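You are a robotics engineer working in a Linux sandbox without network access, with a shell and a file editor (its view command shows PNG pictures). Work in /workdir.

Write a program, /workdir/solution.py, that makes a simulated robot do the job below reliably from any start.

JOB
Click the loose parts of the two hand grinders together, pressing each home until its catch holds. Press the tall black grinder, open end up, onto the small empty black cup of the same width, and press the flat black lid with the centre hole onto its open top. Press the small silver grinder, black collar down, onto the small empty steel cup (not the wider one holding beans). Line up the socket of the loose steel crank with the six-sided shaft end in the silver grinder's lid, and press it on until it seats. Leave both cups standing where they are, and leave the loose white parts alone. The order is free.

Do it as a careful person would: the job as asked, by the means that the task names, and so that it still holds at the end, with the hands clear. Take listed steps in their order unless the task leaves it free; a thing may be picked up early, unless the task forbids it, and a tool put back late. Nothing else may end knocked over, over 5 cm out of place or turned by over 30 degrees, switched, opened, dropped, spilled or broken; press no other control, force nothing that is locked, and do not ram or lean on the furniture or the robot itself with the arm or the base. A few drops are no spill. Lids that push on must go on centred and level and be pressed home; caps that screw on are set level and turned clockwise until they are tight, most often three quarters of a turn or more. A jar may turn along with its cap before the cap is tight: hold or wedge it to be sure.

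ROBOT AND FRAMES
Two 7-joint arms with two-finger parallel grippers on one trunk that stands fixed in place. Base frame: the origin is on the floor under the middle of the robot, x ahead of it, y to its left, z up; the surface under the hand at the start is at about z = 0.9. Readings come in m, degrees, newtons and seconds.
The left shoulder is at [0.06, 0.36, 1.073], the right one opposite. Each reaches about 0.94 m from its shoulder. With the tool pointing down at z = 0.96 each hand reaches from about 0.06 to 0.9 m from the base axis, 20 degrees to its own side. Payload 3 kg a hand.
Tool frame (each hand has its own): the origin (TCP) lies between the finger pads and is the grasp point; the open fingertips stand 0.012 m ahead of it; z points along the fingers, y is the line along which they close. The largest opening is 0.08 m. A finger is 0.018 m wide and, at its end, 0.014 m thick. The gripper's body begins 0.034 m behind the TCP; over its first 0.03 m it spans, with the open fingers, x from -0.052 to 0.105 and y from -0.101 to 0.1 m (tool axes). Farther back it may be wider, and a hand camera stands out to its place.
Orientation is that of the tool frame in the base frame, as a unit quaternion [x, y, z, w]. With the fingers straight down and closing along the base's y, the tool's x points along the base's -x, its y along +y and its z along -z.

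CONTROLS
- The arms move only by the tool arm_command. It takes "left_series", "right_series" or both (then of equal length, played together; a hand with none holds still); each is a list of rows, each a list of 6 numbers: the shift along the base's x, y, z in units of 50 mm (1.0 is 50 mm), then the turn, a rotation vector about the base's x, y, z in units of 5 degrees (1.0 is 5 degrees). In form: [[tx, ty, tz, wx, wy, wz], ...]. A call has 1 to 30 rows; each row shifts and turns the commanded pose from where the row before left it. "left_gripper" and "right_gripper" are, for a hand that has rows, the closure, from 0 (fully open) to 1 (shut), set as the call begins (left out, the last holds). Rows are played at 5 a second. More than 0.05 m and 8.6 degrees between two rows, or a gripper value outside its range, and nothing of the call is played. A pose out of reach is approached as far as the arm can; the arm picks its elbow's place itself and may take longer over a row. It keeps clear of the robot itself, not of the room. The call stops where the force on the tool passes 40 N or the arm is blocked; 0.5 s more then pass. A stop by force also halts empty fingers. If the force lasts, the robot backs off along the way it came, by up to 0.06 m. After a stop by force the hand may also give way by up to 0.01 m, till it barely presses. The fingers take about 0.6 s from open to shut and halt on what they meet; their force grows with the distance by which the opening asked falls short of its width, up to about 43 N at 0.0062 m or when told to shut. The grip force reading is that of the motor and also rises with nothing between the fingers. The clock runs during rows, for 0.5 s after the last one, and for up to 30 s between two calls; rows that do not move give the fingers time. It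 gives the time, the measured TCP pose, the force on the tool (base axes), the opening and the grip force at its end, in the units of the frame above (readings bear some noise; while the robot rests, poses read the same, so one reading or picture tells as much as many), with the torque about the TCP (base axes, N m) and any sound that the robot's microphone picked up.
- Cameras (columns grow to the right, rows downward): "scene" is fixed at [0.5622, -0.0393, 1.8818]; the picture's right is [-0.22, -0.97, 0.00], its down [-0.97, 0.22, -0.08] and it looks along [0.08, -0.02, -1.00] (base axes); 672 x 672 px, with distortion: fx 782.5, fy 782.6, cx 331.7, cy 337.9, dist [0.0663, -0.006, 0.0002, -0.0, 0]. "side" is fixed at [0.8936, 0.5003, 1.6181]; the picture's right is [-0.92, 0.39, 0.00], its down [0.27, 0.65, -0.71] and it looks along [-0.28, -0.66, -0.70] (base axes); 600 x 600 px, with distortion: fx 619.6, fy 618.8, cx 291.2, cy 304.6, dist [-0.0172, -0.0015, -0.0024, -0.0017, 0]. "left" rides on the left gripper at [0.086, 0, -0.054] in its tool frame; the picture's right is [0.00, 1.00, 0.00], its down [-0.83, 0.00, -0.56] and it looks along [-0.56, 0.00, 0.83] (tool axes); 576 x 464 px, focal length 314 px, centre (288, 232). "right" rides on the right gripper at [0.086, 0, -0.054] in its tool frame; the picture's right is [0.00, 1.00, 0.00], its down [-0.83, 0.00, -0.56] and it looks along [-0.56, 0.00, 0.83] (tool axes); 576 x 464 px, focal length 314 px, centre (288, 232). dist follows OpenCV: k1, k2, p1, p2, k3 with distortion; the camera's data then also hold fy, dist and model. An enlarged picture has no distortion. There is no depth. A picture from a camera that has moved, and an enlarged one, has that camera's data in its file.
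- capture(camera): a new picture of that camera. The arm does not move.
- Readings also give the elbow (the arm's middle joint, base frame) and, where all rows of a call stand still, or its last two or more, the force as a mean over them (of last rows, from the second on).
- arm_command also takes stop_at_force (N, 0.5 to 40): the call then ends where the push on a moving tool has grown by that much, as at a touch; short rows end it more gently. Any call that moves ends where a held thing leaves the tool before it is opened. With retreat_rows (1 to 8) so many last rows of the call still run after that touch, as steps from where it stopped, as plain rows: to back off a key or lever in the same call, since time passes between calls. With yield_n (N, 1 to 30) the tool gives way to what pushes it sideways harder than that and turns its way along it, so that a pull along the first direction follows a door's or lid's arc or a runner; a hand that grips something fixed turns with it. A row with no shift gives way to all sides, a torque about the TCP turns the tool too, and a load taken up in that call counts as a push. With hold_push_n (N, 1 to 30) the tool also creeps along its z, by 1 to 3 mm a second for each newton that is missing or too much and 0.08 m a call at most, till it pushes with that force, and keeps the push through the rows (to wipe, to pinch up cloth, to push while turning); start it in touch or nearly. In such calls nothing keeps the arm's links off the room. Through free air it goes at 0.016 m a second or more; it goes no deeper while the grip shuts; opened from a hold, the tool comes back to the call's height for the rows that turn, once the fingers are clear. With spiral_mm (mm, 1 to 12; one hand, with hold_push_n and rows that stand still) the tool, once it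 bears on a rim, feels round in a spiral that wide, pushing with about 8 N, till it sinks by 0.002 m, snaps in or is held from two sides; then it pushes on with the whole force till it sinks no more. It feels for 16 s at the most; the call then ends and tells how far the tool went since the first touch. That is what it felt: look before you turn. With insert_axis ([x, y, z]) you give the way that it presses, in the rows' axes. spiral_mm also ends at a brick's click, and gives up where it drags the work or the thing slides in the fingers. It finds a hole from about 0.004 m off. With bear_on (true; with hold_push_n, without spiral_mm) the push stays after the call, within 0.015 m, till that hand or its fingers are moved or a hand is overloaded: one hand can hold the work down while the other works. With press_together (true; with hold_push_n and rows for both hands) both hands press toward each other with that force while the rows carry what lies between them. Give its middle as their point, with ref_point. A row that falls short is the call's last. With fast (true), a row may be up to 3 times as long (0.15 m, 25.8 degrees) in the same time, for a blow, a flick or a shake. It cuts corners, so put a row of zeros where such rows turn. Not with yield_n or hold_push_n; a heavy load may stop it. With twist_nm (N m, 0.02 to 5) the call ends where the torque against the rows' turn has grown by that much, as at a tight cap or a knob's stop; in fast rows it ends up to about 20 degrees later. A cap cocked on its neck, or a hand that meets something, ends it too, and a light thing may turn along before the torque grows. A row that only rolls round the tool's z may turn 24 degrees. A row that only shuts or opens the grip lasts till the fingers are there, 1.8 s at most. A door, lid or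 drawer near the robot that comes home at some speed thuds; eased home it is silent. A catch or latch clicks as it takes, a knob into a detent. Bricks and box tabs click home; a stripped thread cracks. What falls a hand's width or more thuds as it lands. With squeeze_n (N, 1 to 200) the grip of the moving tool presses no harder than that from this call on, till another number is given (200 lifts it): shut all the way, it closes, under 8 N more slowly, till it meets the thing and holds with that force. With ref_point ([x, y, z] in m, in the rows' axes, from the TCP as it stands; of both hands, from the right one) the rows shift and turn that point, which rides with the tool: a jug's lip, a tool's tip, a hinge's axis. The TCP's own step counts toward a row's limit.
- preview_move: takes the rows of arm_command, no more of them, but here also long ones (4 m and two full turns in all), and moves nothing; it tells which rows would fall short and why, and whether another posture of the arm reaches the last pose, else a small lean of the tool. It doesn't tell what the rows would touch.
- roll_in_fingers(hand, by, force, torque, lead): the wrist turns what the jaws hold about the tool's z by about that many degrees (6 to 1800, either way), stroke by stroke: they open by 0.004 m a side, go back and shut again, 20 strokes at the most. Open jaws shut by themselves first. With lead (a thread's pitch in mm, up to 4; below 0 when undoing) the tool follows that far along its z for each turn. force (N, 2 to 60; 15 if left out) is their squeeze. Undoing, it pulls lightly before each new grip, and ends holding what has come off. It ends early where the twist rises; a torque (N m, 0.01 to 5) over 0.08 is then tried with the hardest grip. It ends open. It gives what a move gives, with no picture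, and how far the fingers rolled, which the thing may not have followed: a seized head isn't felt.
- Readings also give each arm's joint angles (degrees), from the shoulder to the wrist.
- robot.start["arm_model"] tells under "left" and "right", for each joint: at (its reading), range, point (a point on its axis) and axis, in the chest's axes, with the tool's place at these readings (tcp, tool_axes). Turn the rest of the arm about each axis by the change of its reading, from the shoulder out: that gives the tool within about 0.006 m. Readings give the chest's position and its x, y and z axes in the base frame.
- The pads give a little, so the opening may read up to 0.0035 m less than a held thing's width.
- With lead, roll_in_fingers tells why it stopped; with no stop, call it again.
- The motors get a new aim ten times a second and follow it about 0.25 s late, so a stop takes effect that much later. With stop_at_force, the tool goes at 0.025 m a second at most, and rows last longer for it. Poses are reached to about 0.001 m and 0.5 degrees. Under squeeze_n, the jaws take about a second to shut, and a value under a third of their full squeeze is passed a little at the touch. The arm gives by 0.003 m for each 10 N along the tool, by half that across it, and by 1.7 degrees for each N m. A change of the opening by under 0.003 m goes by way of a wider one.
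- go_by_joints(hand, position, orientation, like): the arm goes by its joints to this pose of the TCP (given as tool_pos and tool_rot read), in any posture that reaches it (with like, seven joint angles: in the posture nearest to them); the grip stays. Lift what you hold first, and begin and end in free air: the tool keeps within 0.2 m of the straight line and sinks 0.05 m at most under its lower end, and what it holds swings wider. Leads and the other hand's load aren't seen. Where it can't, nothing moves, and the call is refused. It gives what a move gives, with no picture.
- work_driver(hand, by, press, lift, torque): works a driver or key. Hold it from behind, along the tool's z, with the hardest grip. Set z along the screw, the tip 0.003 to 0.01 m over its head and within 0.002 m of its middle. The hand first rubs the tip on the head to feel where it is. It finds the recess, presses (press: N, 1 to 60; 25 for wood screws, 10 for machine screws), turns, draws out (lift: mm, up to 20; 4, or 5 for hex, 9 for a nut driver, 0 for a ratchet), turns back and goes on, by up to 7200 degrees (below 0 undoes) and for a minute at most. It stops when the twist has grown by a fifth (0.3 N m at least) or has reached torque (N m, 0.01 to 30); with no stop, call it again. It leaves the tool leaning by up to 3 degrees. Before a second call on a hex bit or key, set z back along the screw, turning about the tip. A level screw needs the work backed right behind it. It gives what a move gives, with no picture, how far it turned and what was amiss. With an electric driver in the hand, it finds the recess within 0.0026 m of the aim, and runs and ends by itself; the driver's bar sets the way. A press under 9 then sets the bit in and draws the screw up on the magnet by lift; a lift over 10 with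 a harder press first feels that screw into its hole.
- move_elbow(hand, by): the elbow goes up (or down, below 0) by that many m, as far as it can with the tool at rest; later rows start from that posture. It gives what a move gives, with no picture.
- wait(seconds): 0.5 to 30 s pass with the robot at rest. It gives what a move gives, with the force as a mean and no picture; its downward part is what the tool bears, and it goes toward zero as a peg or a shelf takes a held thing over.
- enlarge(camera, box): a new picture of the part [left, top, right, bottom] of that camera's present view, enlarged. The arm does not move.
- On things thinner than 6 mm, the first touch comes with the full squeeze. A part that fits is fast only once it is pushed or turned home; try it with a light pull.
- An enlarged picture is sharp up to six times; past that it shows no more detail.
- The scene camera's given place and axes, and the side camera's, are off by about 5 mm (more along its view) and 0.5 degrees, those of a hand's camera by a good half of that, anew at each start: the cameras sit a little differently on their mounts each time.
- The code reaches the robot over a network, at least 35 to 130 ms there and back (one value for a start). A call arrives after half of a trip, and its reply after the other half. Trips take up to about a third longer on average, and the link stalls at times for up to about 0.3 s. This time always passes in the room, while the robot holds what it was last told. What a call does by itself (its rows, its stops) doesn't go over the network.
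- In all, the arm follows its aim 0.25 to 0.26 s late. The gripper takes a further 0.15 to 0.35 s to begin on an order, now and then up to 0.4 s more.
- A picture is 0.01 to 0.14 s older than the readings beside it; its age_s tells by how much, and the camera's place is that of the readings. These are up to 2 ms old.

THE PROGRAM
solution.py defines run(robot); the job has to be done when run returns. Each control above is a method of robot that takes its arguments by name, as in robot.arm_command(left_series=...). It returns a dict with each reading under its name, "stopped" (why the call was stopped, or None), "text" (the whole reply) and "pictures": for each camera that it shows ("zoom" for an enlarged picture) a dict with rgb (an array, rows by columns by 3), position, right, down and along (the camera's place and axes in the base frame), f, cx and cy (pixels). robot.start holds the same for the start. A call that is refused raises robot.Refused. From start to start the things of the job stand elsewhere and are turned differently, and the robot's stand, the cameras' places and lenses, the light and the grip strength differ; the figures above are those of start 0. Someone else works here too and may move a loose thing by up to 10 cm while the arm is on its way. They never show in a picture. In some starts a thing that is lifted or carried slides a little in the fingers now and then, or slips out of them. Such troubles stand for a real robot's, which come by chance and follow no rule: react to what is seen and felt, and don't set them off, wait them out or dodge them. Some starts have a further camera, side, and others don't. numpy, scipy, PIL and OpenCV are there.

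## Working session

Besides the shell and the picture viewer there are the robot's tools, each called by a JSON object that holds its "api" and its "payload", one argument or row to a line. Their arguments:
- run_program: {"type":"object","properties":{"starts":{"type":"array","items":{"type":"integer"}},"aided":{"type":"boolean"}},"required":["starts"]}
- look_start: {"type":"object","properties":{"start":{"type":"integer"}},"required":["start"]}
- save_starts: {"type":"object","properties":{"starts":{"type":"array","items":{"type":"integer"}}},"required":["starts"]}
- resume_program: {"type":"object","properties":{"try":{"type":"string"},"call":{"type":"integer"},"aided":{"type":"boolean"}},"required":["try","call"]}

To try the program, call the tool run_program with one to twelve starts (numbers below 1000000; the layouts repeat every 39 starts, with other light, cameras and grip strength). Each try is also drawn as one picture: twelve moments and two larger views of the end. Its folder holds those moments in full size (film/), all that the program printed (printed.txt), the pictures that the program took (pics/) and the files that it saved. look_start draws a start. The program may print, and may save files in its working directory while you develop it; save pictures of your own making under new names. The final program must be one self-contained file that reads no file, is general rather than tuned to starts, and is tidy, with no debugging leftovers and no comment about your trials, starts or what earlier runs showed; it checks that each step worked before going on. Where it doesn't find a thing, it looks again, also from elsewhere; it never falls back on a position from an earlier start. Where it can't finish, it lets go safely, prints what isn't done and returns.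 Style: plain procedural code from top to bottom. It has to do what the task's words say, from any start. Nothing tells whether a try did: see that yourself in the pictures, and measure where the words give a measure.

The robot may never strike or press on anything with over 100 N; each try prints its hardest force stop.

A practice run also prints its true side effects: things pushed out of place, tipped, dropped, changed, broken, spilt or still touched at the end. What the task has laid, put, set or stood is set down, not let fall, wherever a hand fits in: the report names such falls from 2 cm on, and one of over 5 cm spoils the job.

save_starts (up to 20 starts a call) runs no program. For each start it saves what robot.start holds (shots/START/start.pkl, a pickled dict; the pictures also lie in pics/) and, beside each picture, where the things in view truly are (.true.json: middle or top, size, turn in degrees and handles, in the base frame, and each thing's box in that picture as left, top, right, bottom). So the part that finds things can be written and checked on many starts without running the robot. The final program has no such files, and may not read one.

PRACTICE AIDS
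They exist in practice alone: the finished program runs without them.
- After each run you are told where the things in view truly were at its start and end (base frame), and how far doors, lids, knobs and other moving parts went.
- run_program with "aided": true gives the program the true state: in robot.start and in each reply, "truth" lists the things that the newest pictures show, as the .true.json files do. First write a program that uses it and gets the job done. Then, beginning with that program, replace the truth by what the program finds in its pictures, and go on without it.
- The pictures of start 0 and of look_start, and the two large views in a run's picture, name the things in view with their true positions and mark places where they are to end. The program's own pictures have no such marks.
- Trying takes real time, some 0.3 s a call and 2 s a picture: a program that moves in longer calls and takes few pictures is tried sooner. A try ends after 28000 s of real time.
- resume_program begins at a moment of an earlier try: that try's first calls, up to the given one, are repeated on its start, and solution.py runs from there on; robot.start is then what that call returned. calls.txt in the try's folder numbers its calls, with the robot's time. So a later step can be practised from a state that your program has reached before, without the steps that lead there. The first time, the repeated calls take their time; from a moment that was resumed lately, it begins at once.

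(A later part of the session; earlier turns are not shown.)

```bash
cd /workdir && ls && wc -l src/*.py && cat src/a_base.py
```

```text
build.sh
dev.py
dv.py
hv.py
lg.sh
lib0.py
mont.py
pics
plantest.py
res.py
runs
shots
solution.py
src
start0
t1.py
t2.py
t3.py
t4.py
t5.py
t6.py
v
vm.py
  300 src/a_base.py
  349 src/b_see.py
  342 src/d_work.py
   19 src/dbg.py
   46 src/x_aid.py
  104 src/x_run1.py
   30 src/x_t1.py
   19 src/x_t2.py
 1209 total
"""Click the loose parts of two hand grinders together.

Each joint is made the same way: find the things, measure the seat and the part
with a hand camera, choose a grip that is in reach and clear of the neighbours,
carry the part over, check how it sits in the fingers, feel it in, press it home.
Lengths are in metres and angles in degrees, in the base frame unless noted.
"""
import cv2
import numpy as np
from scipy import ndimage
from scipy.optimize import least_squares
from scipy.spatial.transform import Rotation

# ---------------------------------------------------------------- the robot

HANDS = ("left", "right")
SHOULDER = {"left": np.array([0.06, 0.36, 1.073]), "right": np.array([0.06, -0.36, 1.073])}
WRIST_SIGN = {"left": -1, "right": 1}   # the two wrists turn farthest in opposite senses
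WRIST_RANGE = (-100, 195)               # usable heading of the tool against the arm's own
ARM_LENGTH = 0.708                      # shoulder to wrist, a little short of stretched
UP = np.array([0.0, 0.0, 1.0])
POINT_DOWN = np.diag([-1.0, 1.0, -1.0])
CAMERA_PLACE = np.array([0.0861, 0.0, -0.0545])
CAMERA_AXES = np.array([[0, -0.828, -0.5607], [1, 0, 0], [0, -0.5607, 0.828]])
FINGERTIP = 0.012                       # how far the fingertips stand ahead of the TCP
FINGER_WIDTH = 0.018

# Balls (x, y, z, radius) in the tool frame that cover the hand, its camera and the wrist.
HAND_BALLS = np.array(
    [[0, y, z, 0.022] for y in np.linspace(-0.084, 0.084, 9) for z in (-0.052, -0.075, -0.095)]
    + [[-0.038, 0, z, 0.022] for z in (-0.055, -0.072)]
    + [[0.094, 0, -0.066, 0.021], [0.07, 0, -0.078, 0.01], [0.05, 0, -0.086, 0.01]]
    + [[0, y, -0.13, 0.03] for y in (-0.07, 0.07)]
    + [[0, 0, z, 0.05] for z in (-0.135, -0.17, -0.21)])

# ---------------------------------------------------------------- the things

RADIUS = 0.0235                         # of both grinders, their cups and the lid
SHAFT_CORNER = 0.003                    # from the middle of the six-sided shaft end to a corner
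SHAFT_DEPTH = 0.002                     # of the shaft end under the silver grinder's top

# A round thing's origin is the middle of its top, the crank's the top of its socket.
HEIGHT = {"black cup": 0.052, "steel cup": 0.052, "black grinder": 0.1225, "silver grinder": 0.1058,
          "lid": 0.013, "crank": 0.0152}
SEAT = {"black grinder": "black cup", "silver grinder": "steel cup", "lid": "black grinder", "crank": "silver grinder"}
RISE = {"black grinder": 0.0996, "silver grinder": 0.0837, "lid": 0.0075, "crank": 0.004}   # over the seat, when home
TIP = {"black grinder": 0.115, "silver grinder": 0.0985, "lid": 0.013, "crank": 0.0145}      # the edge that goes in first
WIDTH = {"black grinder": 0.0467, "silver grinder": 0.0467, "lid": 0.0457, "crank": 0.0126}  # as the shut jaws read it

# The circles that show on each thing's top (radii) and round each part's wall (radius, depth).
TOP_RINGS = {"black cup": (0.0235, 0.0224), "steel cup": (0.0235, 0.0224), "black grinder": (0.0235, 0.0209),
             "silver grinder": (0.0233, 0.0082, 0.0058), "lid": (0.023, 0.0082, 0.0057)}
SIDE_RINGS = {"black grinder": ((RADIUS, 0.0107), (RADIUS, 0.0131), (RADIUS, 0.0992), (0.0218, 0.1148)),
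              "silver grinder": ((RADIUS, 0.0073), (RADIUS, 0.0179), (RADIUS, 0.0203), (RADIUS, 0.0832),
                                 (0.0218, 0.0974)),
              "lid": ((RADIUS, 0.0066),)}

# The crank's x points to the knob and its z along the socket.
CRANK_PITCH = 11.4                      # it lies with its knob end down by so much
CAP_RADIUS = 0.0045
CRANK_SIDE = np.array([[-6.9, 3.5, -0.4], [-5.5, 5.6, -0.4], [0, 6.7, -0.4], [27, 5.8, -0.4],
                       [33, 5.75, 0.8], [52, 5.9, 7.3], [76, 7.1, 7.3]]) / 1000
CRANK_BALLS = np.array([[0, 0, -0.007, 0.008], [0.015, 0, -0.001, 0.007], [0.03, 0, -0.001, 0.007],
                        [0.045, 0, 0.005, 0.007], [0.06, 0, 0.006, 0.007], [0.075, 0, 0.006, 0.008],
                        [0.095, 0, 0.018, 0.017], [0.095, 0, 0.031, 0.017]])

# What the program has learned so far: the last reply, the cameras' true mounts, the
# table's height, where things stand and what each hand carries.
state = {}


# ---------------------------------------------------------------- geometry

def turn(axes, angles):
    return Rotation.from_euler(axes, angles, degrees=True).as_matrix()


def angle_between(axes, other):
    return np.degrees(Rotation.from_matrix(axes @ other.T).magnitude())


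def attitude(heading, lean):
    """Tool axes with level jaws; a positive lean points the fingers away from the camera."""
    return turn("ZY", [heading, -lean]) @ POINT_DOWN


def bearing(hand, place):
    return np.degrees(np.arctan2(place[1] - SHOULDER[hand][1], place[0] - SHOULDER[hand][0]))


def tool_angles(hand, place, axes):
    """Heading, roll and pitch of the tool, the heading unwrapped the way the wrist can turn."""
    angles = Rotation.from_matrix(axes @ POINT_DOWN).as_euler("ZXY", degrees=True)
    ahead, sign = bearing(hand, place), WRIST_SIGN[hand]
    angles[0] = ahead + sign * ((sign * (angles[0] - ahead) + 135) % 360 - 135)
    return angles


def wrist_place(hand, place, axes):
    flange = place - 0.207 * axes[:, 2]
    out = flange - SHOULDER[hand]
    out = out - (out @ axes[:, 2]) * axes[:, 2]
    return flange - 0.088 * out / np.linalg.norm(out)


def stretch(hand, place, axes):
    return np.linalg.norm(wrist_place(hand, place, axes) - SHOULDER[hand])


def in_reach(hand, place, axes):
    twist = WRIST_SIGN[hand] * (tool_angles(hand, place, axes)[0] - bearing(hand, place))
    return WRIST_RANGE[0] <= twist <= WRIST_RANGE[1] and 0.25 < stretch(hand, place, axes) < ARM_LENGTH


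def circle(centre, radius, count=120):
    angle = np.arange(count) * 2 * np.pi / count
    return np.asarray(centre) + radius * np.stack([np.cos(angle), np.sin(angle), 0 * angle], -1)


def placed(balls, place, axes):
    return np.c_[place + balls[:, :3] @ axes.T, balls[:, 3]]


# ---------------------------------------------------------------- keeping clear

def obstacles(without=()):
    """Everything on the table as upright columns (x, y, radius, top)."""
    columns = [state["clutter"]]
    for name, thing in state["things"].items():
        if name in without:
            continue
        if name == "crank":
            balls = placed(CRANK_BALLS, thing["place"], thing["axes"])
            columns.append(np.c_[balls[:, :2], balls[:, 3], balls[:, 2] + balls[:, 3]])
        else:
            columns.append([[*thing["place"][:2], RADIUS, thing["place"][2] + 0.004]])
    return np.vstack(columns)


def gap_to(columns, balls):
    if not len(columns):
        return 1.0
    aside = np.linalg.norm(balls[:, None, :2] - columns[:, :2], axis=2) - columns[:, 2]
    above = balls[:, None, 2] - columns[:, 3]
    return (np.hypot(np.maximum(aside, 0), np.maximum(above, 0)) - balls[:, None, 3]).min()


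def clearance(hand, place, axes, columns, opening=0.08, load=None):
    """Least distance of the hand, the forearm and the load (balls, tool frame) from the things."""
    fingers = np.array([[0, side * (opening / 2 + out), z, 0.011]
                        for side in (-1, 1) for out, z in ((0.006, 0.004), (0.012, -0.01), (0.019, -0.025))])
    wrist = wrist_place(hand, place, axes)
    back = SHOULDER[hand] + 0.3 * UP - wrist
    forearm = [[*(wrist + back * along / np.linalg.norm(back)), 0.07] for along in (0, 0.07, 0.14, 0.21)]
    body = np.vstack([placed(HAND_BALLS, place, axes), forearm])
    loose = placed(fingers if load is None else np.vstack([fingers, load]), place, axes)
    over_table = (body[:, 2] - body[:, 3]).min() - state["table"]
    return min(over_table, gap_to(columns, np.vstack([body, loose])))


# ---------------------------------------------------------------- moving

def tool_pose(hand):
    reply = state["reply"]
    return np.array(reply[hand + "_tool_pos"]), Rotation.from_quat(reply[hand + "_tool_rot"]).as_matrix()


def opening_of(hand):
    return state["reply"][hand + "_finger_gap"]


def listen(reply):
    state["clicks"] += "snap" in reply["text"] or "click" in reply["text"]


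def play(robot, hand, rows, **options):
    """Play rows of [shift, turn]; return why the call was stopped, if it was."""
    rows = np.array(rows, float)
    for part in np.split(rows, range(30, len(rows), 30)):
        reply = robot.arm_command(**{hand + "_series": (part / [0.05, 0.05, 0.05, 5, 5, 5]).tolist()}, **options)
        state["reply"] = reply
        listen(reply)
        place, axes = state["aim"][hand]
        for row in part:
            place, axes = place + row[:3], Rotation.from_rotvec(row[3:], degrees=True).as_matrix() @ axes
        state["aim"][hand] = tool_pose(hand) if reply["stopped"] else (place, axes)
        trace(hand, reply, options)  #DBG
        if reply["stopped"]:
            return reply["stopped"]
    return None


def poses_along(hand, corners, step, twist):
    """Poses along straight lines through the corner poses, the first corner left out."""
    poses = []
    for (place, axes), (next_place, next_axes) in zip(corners, corners[1:]):
        angles, next_angles = tool_angles(hand, place, axes), tool_angles(hand, next_place, next_axes)
        count = int(max(np.linalg.norm(next_place - place) / step, np.linalg.norm(next_angles - angles) / twist)) + 1
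        for share in np.arange(1, count + 1) / count:
            poses.append((place + share * (next_place - place),
                          turn("ZXY", angles + share * (next_angles - angles)) @ POINT_DOWN))
    return poses


def move(robot, hand, corners, step=0.035, **options):
    """Move along straight lines through the corner poses."""
    last, rows = state["aim"][hand], []
    for pose in poses_along(hand, [last] + corners, step, 7.5):
        rows.append(np.r_[pose[0] - last[0], Rotation.from_matrix(pose[1] @ last[1].T).as_rotvec(degrees=True)])
        last = pose
    return play(robot, hand, rows + [np.zeros(6)], **options)


def shift(robot, hand, by, step=0.02, **options):
    count = int(np.linalg.norm(by) / step) + 1
    return play(robot, hand, [np.r_[np.array(by) / count, 0, 0, 0]] * count, **options)


def settle(robot, hand, place, axes, point=np.zeros(3), within=0.00025):
    """Come down to the pose, again and again, till a point of the tool truly stands over its place."""
    aim = place
    for _ in range(6):
        move(robot, hand, [(aim + 0.003 * UP, axes), (aim, axes)], step=0.01)
        now, now_axes = tool_pose(hand)
        miss = now + now_axes @ point - place - axes @ point
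        if np.linalg.norm(miss[:2]) < within:
            return
        aim = aim - 0.6 * miss


def set_jaws(robot, hand, opening):
    closure = float(np.clip(1 - opening / 0.08, 0, 1))
    play(robot, hand, [np.zeros(6)] * 4, **{hand + "_gripper": closure})


def raised(hand, place, axes, height):
    """The place at that height, drawn towards the shoulder as far as the arm's length asks."""
    place = np.array([place[0], place[1], max(height, place[2])])
    inward = (SHOULDER[hand] - place) * [1, 1, 0]
    for _ in range(40):
        if stretch(hand, place, axes) < ARM_LENGTH:
            break
        place = place + 0.005 * inward / np.linalg.norm(inward)
    return place


def route(hand, place, axes):
    """Corner poses of the lowest way to the pose that stays in reach and clear of all things."""
    held = state["held"][hand]
    columns = obstacles(without=[held["name"]] if held else [])

    def room(pose):
        return clearance(hand, *pose, columns, opening_of(hand), held["balls"] if held else None)

    start, goal = tool_pose(hand), (place, axes)
    needed = min(0.025, room(start) - 0.003, room(goal) - 0.003)
    ways = []
    for height in [0] + list(state["table"] + np.arange(0.1, 0.41, 0.03)):
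        poses = poses_along(hand, [start, (raised(hand, *start, height), start[1]),
                                   (raised(hand, *goal, height), axes), goal], 0.02, 7)
        poses = [(raised(hand, *pose, 0), pose[1]) for pose in poses]
        ways.append((min(room(pose) for pose in poses), -height, poses))
        if ways[-1][0] >= needed:
            break
    return thinned(hand, start, max(ways, key=lambda way: way[:2])[2])


def thinned(hand, start, poses):
    """Drop the poses that lie on the straight line between their neighbours."""
    points = np.array([np.r_[place, tool_angles(hand, place, axes) * 0.003] for place, axes in [start] + poses])
    bends = np.linalg.norm(np.diff(points, 2, axis=0), axis=1) > 0.0005
    return [pose for pose, bend in zip(poses, bends) if bend] + poses[-1:]


def travel(robot, hand, place, axes):
    """Go to a pose over the things on the table; raises if the hand does not get there."""
    for _ in range(2):
        stopped = move(robot, hand, route(hand, place, axes))
        check_load(hand)
        now, now_axes = tool_pose(hand)
        if np.linalg.norm(now - place) < 0.003 and angle_between(now_axes, axes) < 2:
            return
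        state["aim"][hand] = now, now_axes
        if stopped and "force" in stopped:
            break
    raise RuntimeError(f"the {hand} hand did not reach its place ({stopped or 'out of reach'})")


def check_load(hand):
    held = state["held"][hand]
    if held and opening_of(hand) < WIDTH[held["name"]] - 0.006:
        state["held"][hand] = None
        raise RuntimeError(f"the {held['name']} slipped out of the fingers")


def park(robot, hand):
    """Bring the hand back to where it hides nothing and is out of the other one's way."""
    place, held = np.array([0.38, SHOULDER[hand][1], state["table"] + 0.35]), state["held"][hand]
    if np.linalg.norm(tool_pose(hand)[0] - place) > 0.01:
        travel(robot, hand, place, held["grip"][1] if held else attitude(0, 0))
```

```bash
cd /workdir && cat src/b_see.py
```

```text
# ---------------------------------------------------------------- pictures

def mounted(view, mount):
    """Place and axes of the camera of a view; a hand camera's follow from the tool and its mount."""
    if view["hand"] is None:
        return view["position"], np.array([view["right"], view["down"], view["along"]]).T
    place, axes = view["tool"]
    tilt = Rotation.from_rotvec(mount[3:]).as_matrix()
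    return place + axes @ (CAMERA_PLACE + mount[:3]), axes @ tilt @ CAMERA_AXES


def camera_of(view):
    return mounted(view, state["mount"].get(view["hand"]))


def project(view, points):
    """Pixels (column, row) at which the points show; those behind the camera land far outside."""
    place, axes = camera_of(view)
    local = (np.asarray(points) - place) @ axes
    flat = local[..., :2] / np.maximum(local[..., 2:], 1e-4)
    if view.get("dist") is not None:
        square = np.minimum((flat ** 2).sum(-1, keepdims=True), 1)
        flat = flat * (1 + view["dist"][0] * square + view["dist"][1] * square ** 2)
    return flat * [view["f"], view.get("fy", view["f"])] + [view["cx"] - 0.5, view["cy"] - 0.5]


def onto_plane(view, pixels, height, camera=None):
    """Where the sight lines through the pixels of a hand camera meet a level plane."""
    place, axes = camera or camera_of(view)
    flat = (pixels - [view["cx"] - 0.5, view["cy"] - 0.5]) / view["f"]
    rays = np.c_[flat, np.ones(len(flat))] @ axes.T
    return place + rays * (height - place[2]) / rays[:, 2:]


def as_view(reply, picture, hand):
    state["truth"] = reply.get("truth")  #DBG
    listen(reply)
    view = dict(picture, hand=hand, tool=tool_pose(hand) if hand else None)
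    keep(view)  #DBG
    return with_maps(view)


def with_maps(view):
    """Add brightness, greyness (high on steel, below zero on wood) and woodiness to a view."""
    red, green, blue = cv2.split(cv2.GaussianBlur(view["rgb"].astype(np.float32), (0, 0), 0.8))
    view["light"] = (red + green + blue) / 3
    view["grey"] = blue - 0.55 * red
    view["wood"] = (red - blue) / (red + 25)
    view["edges"] = edge_field(view["rgb"])
    return view


def capture(robot, camera):
    reply = robot.capture(camera=camera)
    return as_view(reply, reply["pictures"][camera], camera if camera in HANDS else None)


def close_up(robot, hand, points, margin):
    """An enlarged picture from the hand's camera that takes in the points and a margin round them."""
    points = (np.reshape(points, (-1, 1, 3)) + circle([0, 0, 0], margin, 12)).reshape(-1, 3)
    plain = dict(state["lens"][hand], hand=hand, tool=tool_pose(hand))
    size = np.array(plain["rgb"].shape[1::-1], float)
    pixels = np.clip(project(plain, points), 0, size)
    half = size / 2 * np.clip((np.ptp(pixels, axis=0) / size).max(), 1 / 6, 0.95)
    middle = np.clip((pixels.min(0) + pixels.max(0)) / 2, half, size - half)
    reply = robot.enlarge(camera=hand, box=[float(edge) for edge in np.r_[middle - half, middle + half]])
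    return as_view(reply, reply["pictures"]["zoom"], hand)


def sample(image, pixels):
    """The image's values at the pixels, NaN outside of it."""
    return ndimage.map_coordinates(image, [pixels[..., 1], pixels[..., 0]], order=1, cval=np.nan)


def edges_across(view, image, points, outward, span):
    """Per point, the pixel within span along outward where the image falls most, and that fall."""
    start = project(view, points)
    way = project(view, points + 0.0005 * outward) - start
    scale = np.linalg.norm(way, axis=1, keepdims=True) / 0.0005
    reach = np.maximum(span * scale, 2.5)
    steps = np.arange(-reach.max() - 3, reach.max() + 3, 0.25)
    lines = start[:, None] + steps[:, None] * (way / scale / 0.0005)[:, None]
    fall = -4 * np.nan_to_num(ndimage.gaussian_filter1d(sample(image, lines), 3, axis=1, order=1))
    fall[np.abs(steps) > reach] = 0
    best = fall.argmax(1)
    return lines[np.arange(len(best)), best], fall.max(1)


# ---------------------------------------------------------------- fitting outlines

def edge_field(rgb):
    """Per pixel, twice the angle of the edge there as a vector, of length near 1 on any clear edge."""
    image = cv2.GaussianBlur(np.sqrt(rgb.astype(np.float32) + 10), (0, 0), 0.9)
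    field = -((cv2.Sobel(image, cv2.CV_32F, 1, 0) + 1j * cv2.Sobel(image, cv2.CV_32F, 0, 1)) ** 2).sum(2)
    strength = np.abs(field)
    floor = 8 * np.median(strength) + 0.5
    field = field / np.sqrt((strength + floor) * (cv2.dilate(strength, np.ones((5, 5))) + floor))
    return np.dstack([field.real, field.imag]).astype(np.float32)


def ring_edges(radius, height, count=48, eye=None):
    """Edges (point, direction) round the z axis; with an eye, those on the wall that it faces."""
    outward = circle([0, 0, 0], 1, count)
    edges = np.stack([radius * outward + height * UP, np.cross(UP, outward)], 1)
    return edges if eye is None else edges[outward @ eye > radius + 0.15 * np.linalg.norm(eye[:2])]


def line_edges(corners, step):
    """Edges (point, direction) along straight lines through the corners."""
    edges = []
    for start, end in zip(np.array(corners), np.array(corners[1:])):
        length = np.linalg.norm(end - start)
        count = max(1, round(length / step))
        edges += [[start + (end - start) * (index + 0.5) / count, (end - start) / length] for index in range(count)]
    return np.array(edges)


def wall_edges(radius, low, high, eye):
    """The two straight outlines of a round wall, as the eye sees them."""
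    ahead, aside = np.arctan2(eye[1], eye[0]), np.arccos(radius / max(np.linalg.norm(eye[:2]), radius))
    feet = [radius * np.array([np.cos(angle), np.sin(angle), 0]) for angle in (ahead - aside, ahead + aside)]
    return np.vstack([line_edges([foot + low * UP, foot + high * UP], 0.004) for foot in feet])


def top_edges(name):
    return np.vstack([ring_edges(radius, 0, 40) for radius in TOP_RINGS[name]])


def hexagon_edges(eye):
    """The shaft's end, with a corner on the x axis."""
    return line_edges(circle([0, 0, 0], SHAFT_CORNER, 6)[[0, 1, 2, 3, 4, 5, 0]], 0.0007)


def part_edges(name, eye):
    """The edges that the eye sees of a part, in the part's frame."""
    if name == "crank":
        sides = np.vstack([(CRANK_SIDE * [1, -1, 1])[::-1], CRANK_SIDE])
        return np.vstack([ring_edges(CAP_RADIUS, 0, 30), line_edges(sides[3:-3], 0.0015),
                          line_edges(sides[:4], 0.004), line_edges(sides[-4:], 0.004)])
    rings = [ring_edges(radius, -depth, 64, eye) for radius, depth in SIDE_RINGS[name]]
    if name == "lid":
        return np.vstack(rings + [top_edges(name)])
    return np.vstack(rings + [wall_edges(RADIUS, -RISE[name], -0.03, eye)])


def edge_scores(view, field, edges, places, axes):
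    """For each pose, how well the edges lie on edges of the picture, from -1 to 1."""
    points, ways = (edges[:, part] @ axes.transpose(0, 2, 1) for part in (0, 1))
    pixels = project(view, places[:, None] + points)
    way = (project(view, places[:, None] + points + 0.0005 * ways) - pixels) @ [1, 1j]
    way = (way / (np.abs(way) + 1e-9)) ** 2
    seen = cv2.remap(field, np.clip(pixels, -9, 9999).astype(np.float32), None, cv2.INTER_LINEAR)
    return (seen[..., 0] * way.real + seen[..., 1] * way.imag).mean(1)


def fit_outline(views, outline, place, axes, spread, frame=np.eye(3)):
    """The pose, and its score, at which the outline fits the views best.

    outline(eye) gives a thing's edges in its own frame. The search covers spread: three
    shifts and three turns about the thing's origin, both in the axes of the frame.
    """
    random, spread = np.random.default_rng(0), np.array(spread, float)

    def poses(trials):
        change = trials * spread
        turns = Rotation.from_rotvec(change[:, 3:] @ frame.T, degrees=True).as_matrix()
        return place + change[:, :3] @ frame.T, turns @ axes

    trials = np.vstack([np.zeros(6), random.uniform(-1, 1, (3000, 6)), random.normal(0, 0.15, (500, 6))])
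    best = trials[:1]
    for blur in (0.001, 0.0005, 0.0002, 0.0):
        best_place, best_axes = (part[0] for part in poses(best[:1]))
        eyes = [(camera_of(view)[0] - best_place) @ best_axes for view in views]
        fields = [cv2.GaussianBlur(view["edges"], (0, 0), 0.3 + blur * view["f"] / np.linalg.norm(eye))
                  for view, eye in zip(views, eyes)]
        outlines = [outline(eye) for eye in eyes]
        for _ in range(6):
            scores = np.mean([edge_scores(*one, *poses(trials)) for one in zip(views, fields, outlines)], 0)
            order = np.argsort(-scores * (1 - 0.01 * (trials ** 2).sum(1)))[:24]
            best, score = trials[order], scores[order[0]]
            first, second, third = best[random.integers(0, 24, (3, 250))]
            noise = random.normal(0, 1, (250, 6)) * (0.002 + 20 * blur) * random.uniform(0, 2, (250, 1))
            trials = np.vstack([best, first + 0.7 * (second - third) + noise])
    return (*(part[0] for part in poses(best[:1])), score)


# ---------------------------------------------------------------- measuring round tops

def trace_rim(view, name, guess, search):
    """Pixels on the outline of the round top that is within search of the guess, or None."""
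    place, _, score = fit_outline([view], lambda eye: top_edges(name), guess, np.eye(3), [search, search, 0, 0, 0, 0])
    fit = np.r_[place[:2], RADIUS]
    outward = circle([0, 0, 0], 1)
    for span in (0.0018, 0.001, 0.0006):
        pixels, fall = edges_across(view, view["grey"], np.r_[fit[:2], guess[2]] + fit[2] * outward, outward, span)
        flat = onto_plane(view, pixels, guess[2])[:, :2]

        def misses(fit):
            return (np.linalg.norm(flat - fit[:2], axis=1) - fit[2]) * (fall > 1.5)

        fit = least_squares(misses, fit, loss="cauchy", f_scale=0.0001, x_scale=0.001).x
    good = (fall > 1.5) & (np.abs(misses(fit)) < 0.0002)
    print("   rim", view.get("id"), (fit * 1000).round(2), round(score, 2), good.mean().round(2))  #DBG
    return pixels[good] if good.mean() > 0.55 and abs(fit[2] - RADIUS) < 0.0018 else None


def rim_misses(traces, rim, mount=None):
    """How far the traced pixels lie off a level circle (x, y, z, radius), as the cameras see it."""
    misses = []
    for view, pixels in traces:
        camera = camera_of(view) if mount is None else mounted(view, mount)
        out = onto_plane(view, pixels, rim[2], camera) - rim[:3]
        sight = (rim[:3] - camera[0]) / np.linalg.norm(rim[:3] - camera[0])
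        away = np.linalg.norm(out, axis=1)
        misses.append((away - rim[3]) * np.sqrt(1 - (out @ sight / away) ** 2) / np.sqrt(len(pixels)))
    return np.concatenate(misses)


def viewpoints(hand, spot, headings=range(-180, 180, 20), leans=range(-45, 31, 15)):
    """Tool poses, in reach and in free air, from which the camera sees the spot past the fingers."""
    columns, found = obstacles(), []
    for heading in headings:
        for lean in leans:
            axes = attitude(bearing(hand, spot) + heading, lean)
            for distance, angle in ((0.15, 44), (0.17, 34), (0.2, 20), (0.24, 36)):
                sight = axes @ [-np.sin(np.radians(angle)), 0, np.cos(np.radians(angle))]
                place = spot - distance * sight - axes @ CAMERA_PLACE
                if -sight[2] < 0.6 or not in_reach(hand, place, axes):
                    continue
                line = np.c_[spot + 0.01 * UP - np.linspace(0.05, distance, 8)[:, None] * sight, np.full(8, 0.024)]
                if clearance(hand, place, axes, columns) > 0.02 and gap_to(columns, line) > 0:
                    found.append({"pose": (place, axes), "sight": sight, "distance": distance,
                                  "slant": np.degrees(np.arccos(min(1, -sight[2]))),
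                                  "angles": tool_angles(hand, place, axes), "angle": angle})
    return found


def best_viewpoints(hand, spot, heading):
    """A steep viewpoint, and a second one from another side near the heading the hand will need."""
    found = viewpoints(hand, spot)
    if not found:
        raise RuntimeError("no viewpoint is in reach")
    first = min(found, key=lambda one: one["slant"] + 200 * one["distance"] + 0.05 * abs(one["angles"][0] - heading))

    def cost(one):
        apart = np.degrees(np.arccos(np.clip(one["sight"] @ first["sight"], -1, 1)))
        return (3 * max(0, 28 - apart) + 0.5 * one["slant"] + 200 * one["distance"]
                + 0.3 * abs(one["angles"][0] - heading))

    return [first, min(found, key=cost)]


def look_at_rim(robot, hand, name, viewpoint, guess, search):
    travel(robot, hand, *viewpoint["pose"])
    view = close_up(robot, hand, guess, RADIUS + search + 0.004)
    pixels = trace_rim(view, name, guess, search)
    if pixels is None:
        return None
    flat = onto_plane(view, pixels, guess[2])
    fit = least_squares(lambda fit: np.linalg.norm(flat[:, :2] - fit[:2], axis=1) - fit[2],
                        np.r_[guess[:2], RADIUS], x_scale=0.001).x
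    guess[:2] = fit[:2]
    return view, pixels


def standing_height(name):
    """How high over the table a thing's origin is, be it loose or home on its seat."""
    return standing_height(SEAT[name]) + RISE[name] if name in SEAT.keys() - state["loose"] else HEIGHT[name]


def measure_top(robot, hand, name, heading):
    """Measure the middle of a thing's round top from two sides; raises if it is not there."""
    thing = state["things"][name]
    guess, traces = thing["place"].copy(), []
    for viewpoint in best_viewpoints(hand, guess, heading):
        traces.append(look_at_rim(robot, hand, name, viewpoint, guess, 0.004 if traces else 0.015))
        if traces[-1] is None:
            raise RuntimeError(f"the {name} is not where it was seen")
    fit = least_squares(lambda rim: rim_misses(traces, rim), np.r_[guess, RADIUS], x_scale=0.001)
    print("   top", name, (fit.x * 1000).round(2), (np.linalg.norm(fit.fun) * 1000).round(3))  #DBG
    if np.linalg.norm(fit.fun) > 0.0006 or abs(fit.x[3] - RADIUS) > 0.0008 or abs(fit.x[2] - guess[2]) > 0.003:
        raise RuntimeError(f"the {name} does not look as it should")
    state["tables"].append(fit.x[2] - standing_height(name))
    state["table"] = np.median(state["tables"])
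    thing["place"] = np.r_[fit.x[:2], state["table"] + standing_height(name)]
    return [view for view, _ in traces]


def measure_shaft(views):
    """Find how the six-sided shaft end in the silver grinder's lid is turned."""
    thing = state["things"]["silver grinder"]
    _, thing["axes"], score = fit_outline(views, hexagon_edges, thing["place"] - SHAFT_DEPTH * UP, np.eye(3),
                                          [0.0005, 0.0005, 0, 0, 0, 31])
    print("   shaft", Rotation.from_matrix(thing["axes"]).as_rotvec(degrees=True)[2].round(1), round(score, 2), [t["yaw"] for t in state["truth"] or [] if t["name"] == "small coffee grinder"])  #DBG
    if score < 0.3:
        raise RuntimeError("the shaft end does not show clearly")
    thing["shaft known"] = True


def measure_crank(robot, hand, heading):
    """Measure how the crank lies, from two sides; raises if it is not there."""
    thing, views = state["things"]["crank"], []
    for viewpoint in best_viewpoints(hand, thing["place"] + 0.02 * thing["axes"][:, 0], heading):
        travel(robot, hand, *viewpoint["pose"])
        views.append(close_up(robot, hand, placed(CRANK_BALLS[:6], thing["place"], thing["axes"])[:, :3], 0.025))
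        spread = [0.015, 0.015, 0, 0, 0, 12] if len(views) == 1 else [0.002, 0.002, 0.002, 0, 0, 1]
        thing["place"], thing["axes"], score = fit_outline(
            views, lambda eye: part_edges("crank", eye), thing["place"], thing["axes"], spread)
        print("   crank", (thing["place"] * 1000).round(2), Rotation.from_matrix(thing["axes"]).as_euler("ZYX", degrees=True).round(1), round(score, 2))  #DBG
        if score < 0.5:
            raise RuntimeError("the crank is not where it was seen")


def calibrate(robot, hand):
    """Find how the camera truly sits on the hand, from views all round a thing's round top."""
    options = {name: [one for one in viewpoints(hand, thing["place"]) if one["slant"] < 46]
               for name, thing in state["things"].items()
               if name != "crank" and not any(SEAT[part] == name for part in SEAT.keys() - state["loose"])}
    name = max(options, key=lambda name: len(options[name]))
    guess, found = state["things"][name]["place"].copy(), options[name]
    if len(found) < 7:
        raise RuntimeError(f"too few viewpoints round the {name}")
    traits = np.array([np.r_[one["pose"][1].ravel(), one["angle"] / 30, one["distance"] / 0.1] for one in found])
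    chosen = [0]
    while len(chosen) < 7:
        chosen.append(np.linalg.norm(traits[:, None] - traits[chosen], axis=2).min(1).argmax())
    traces = []
    for viewpoint in sorted((found[index] for index in chosen), key=lambda one: WRIST_SIGN[hand] * one["angles"][0]):
        traces.append(look_at_rim(robot, hand, name, viewpoint, guess, 0.012 if any(traces) else 0.02))
    traces = [one for one in traces if one]
    if len(traces) < 6:
        raise RuntimeError(f"the {name} is not where it was seen")
    weights = np.repeat([0.0001 / 0.003, 0.0001 / 0.005], 3)
    fit = least_squares(lambda x: np.r_[rim_misses(traces, x[:4], x[4:]), x[4:] * weights],
                        np.r_[guess, RADIUS, np.zeros(6)], x_scale=0.001)
    print("   cal", hand, name, (fit.x * 1000).round(2), (np.linalg.norm(fit.fun) * 1000).round(3))  #DBG
    if np.linalg.norm(fit.fun) > 0.0007 or abs(fit.x[3] - RADIUS) > 0.0008:
        raise RuntimeError(f"the views of the {name} do not agree")
    state["mount"][hand] = fit.x[4:]
    state["calibrated"].add(hand)
    state["things"][name]["place"] = fit.x[:3]


def level_grid(low, high, height, cell):
    """Points on a level plane; x grows along the columns and y down the rows."""
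    x, y = np.meshgrid(np.arange(low[0], high[0], cell), np.arange(low[1], high[1], cell))
    return np.stack([x, y, np.full_like(x, height)], -1)
```

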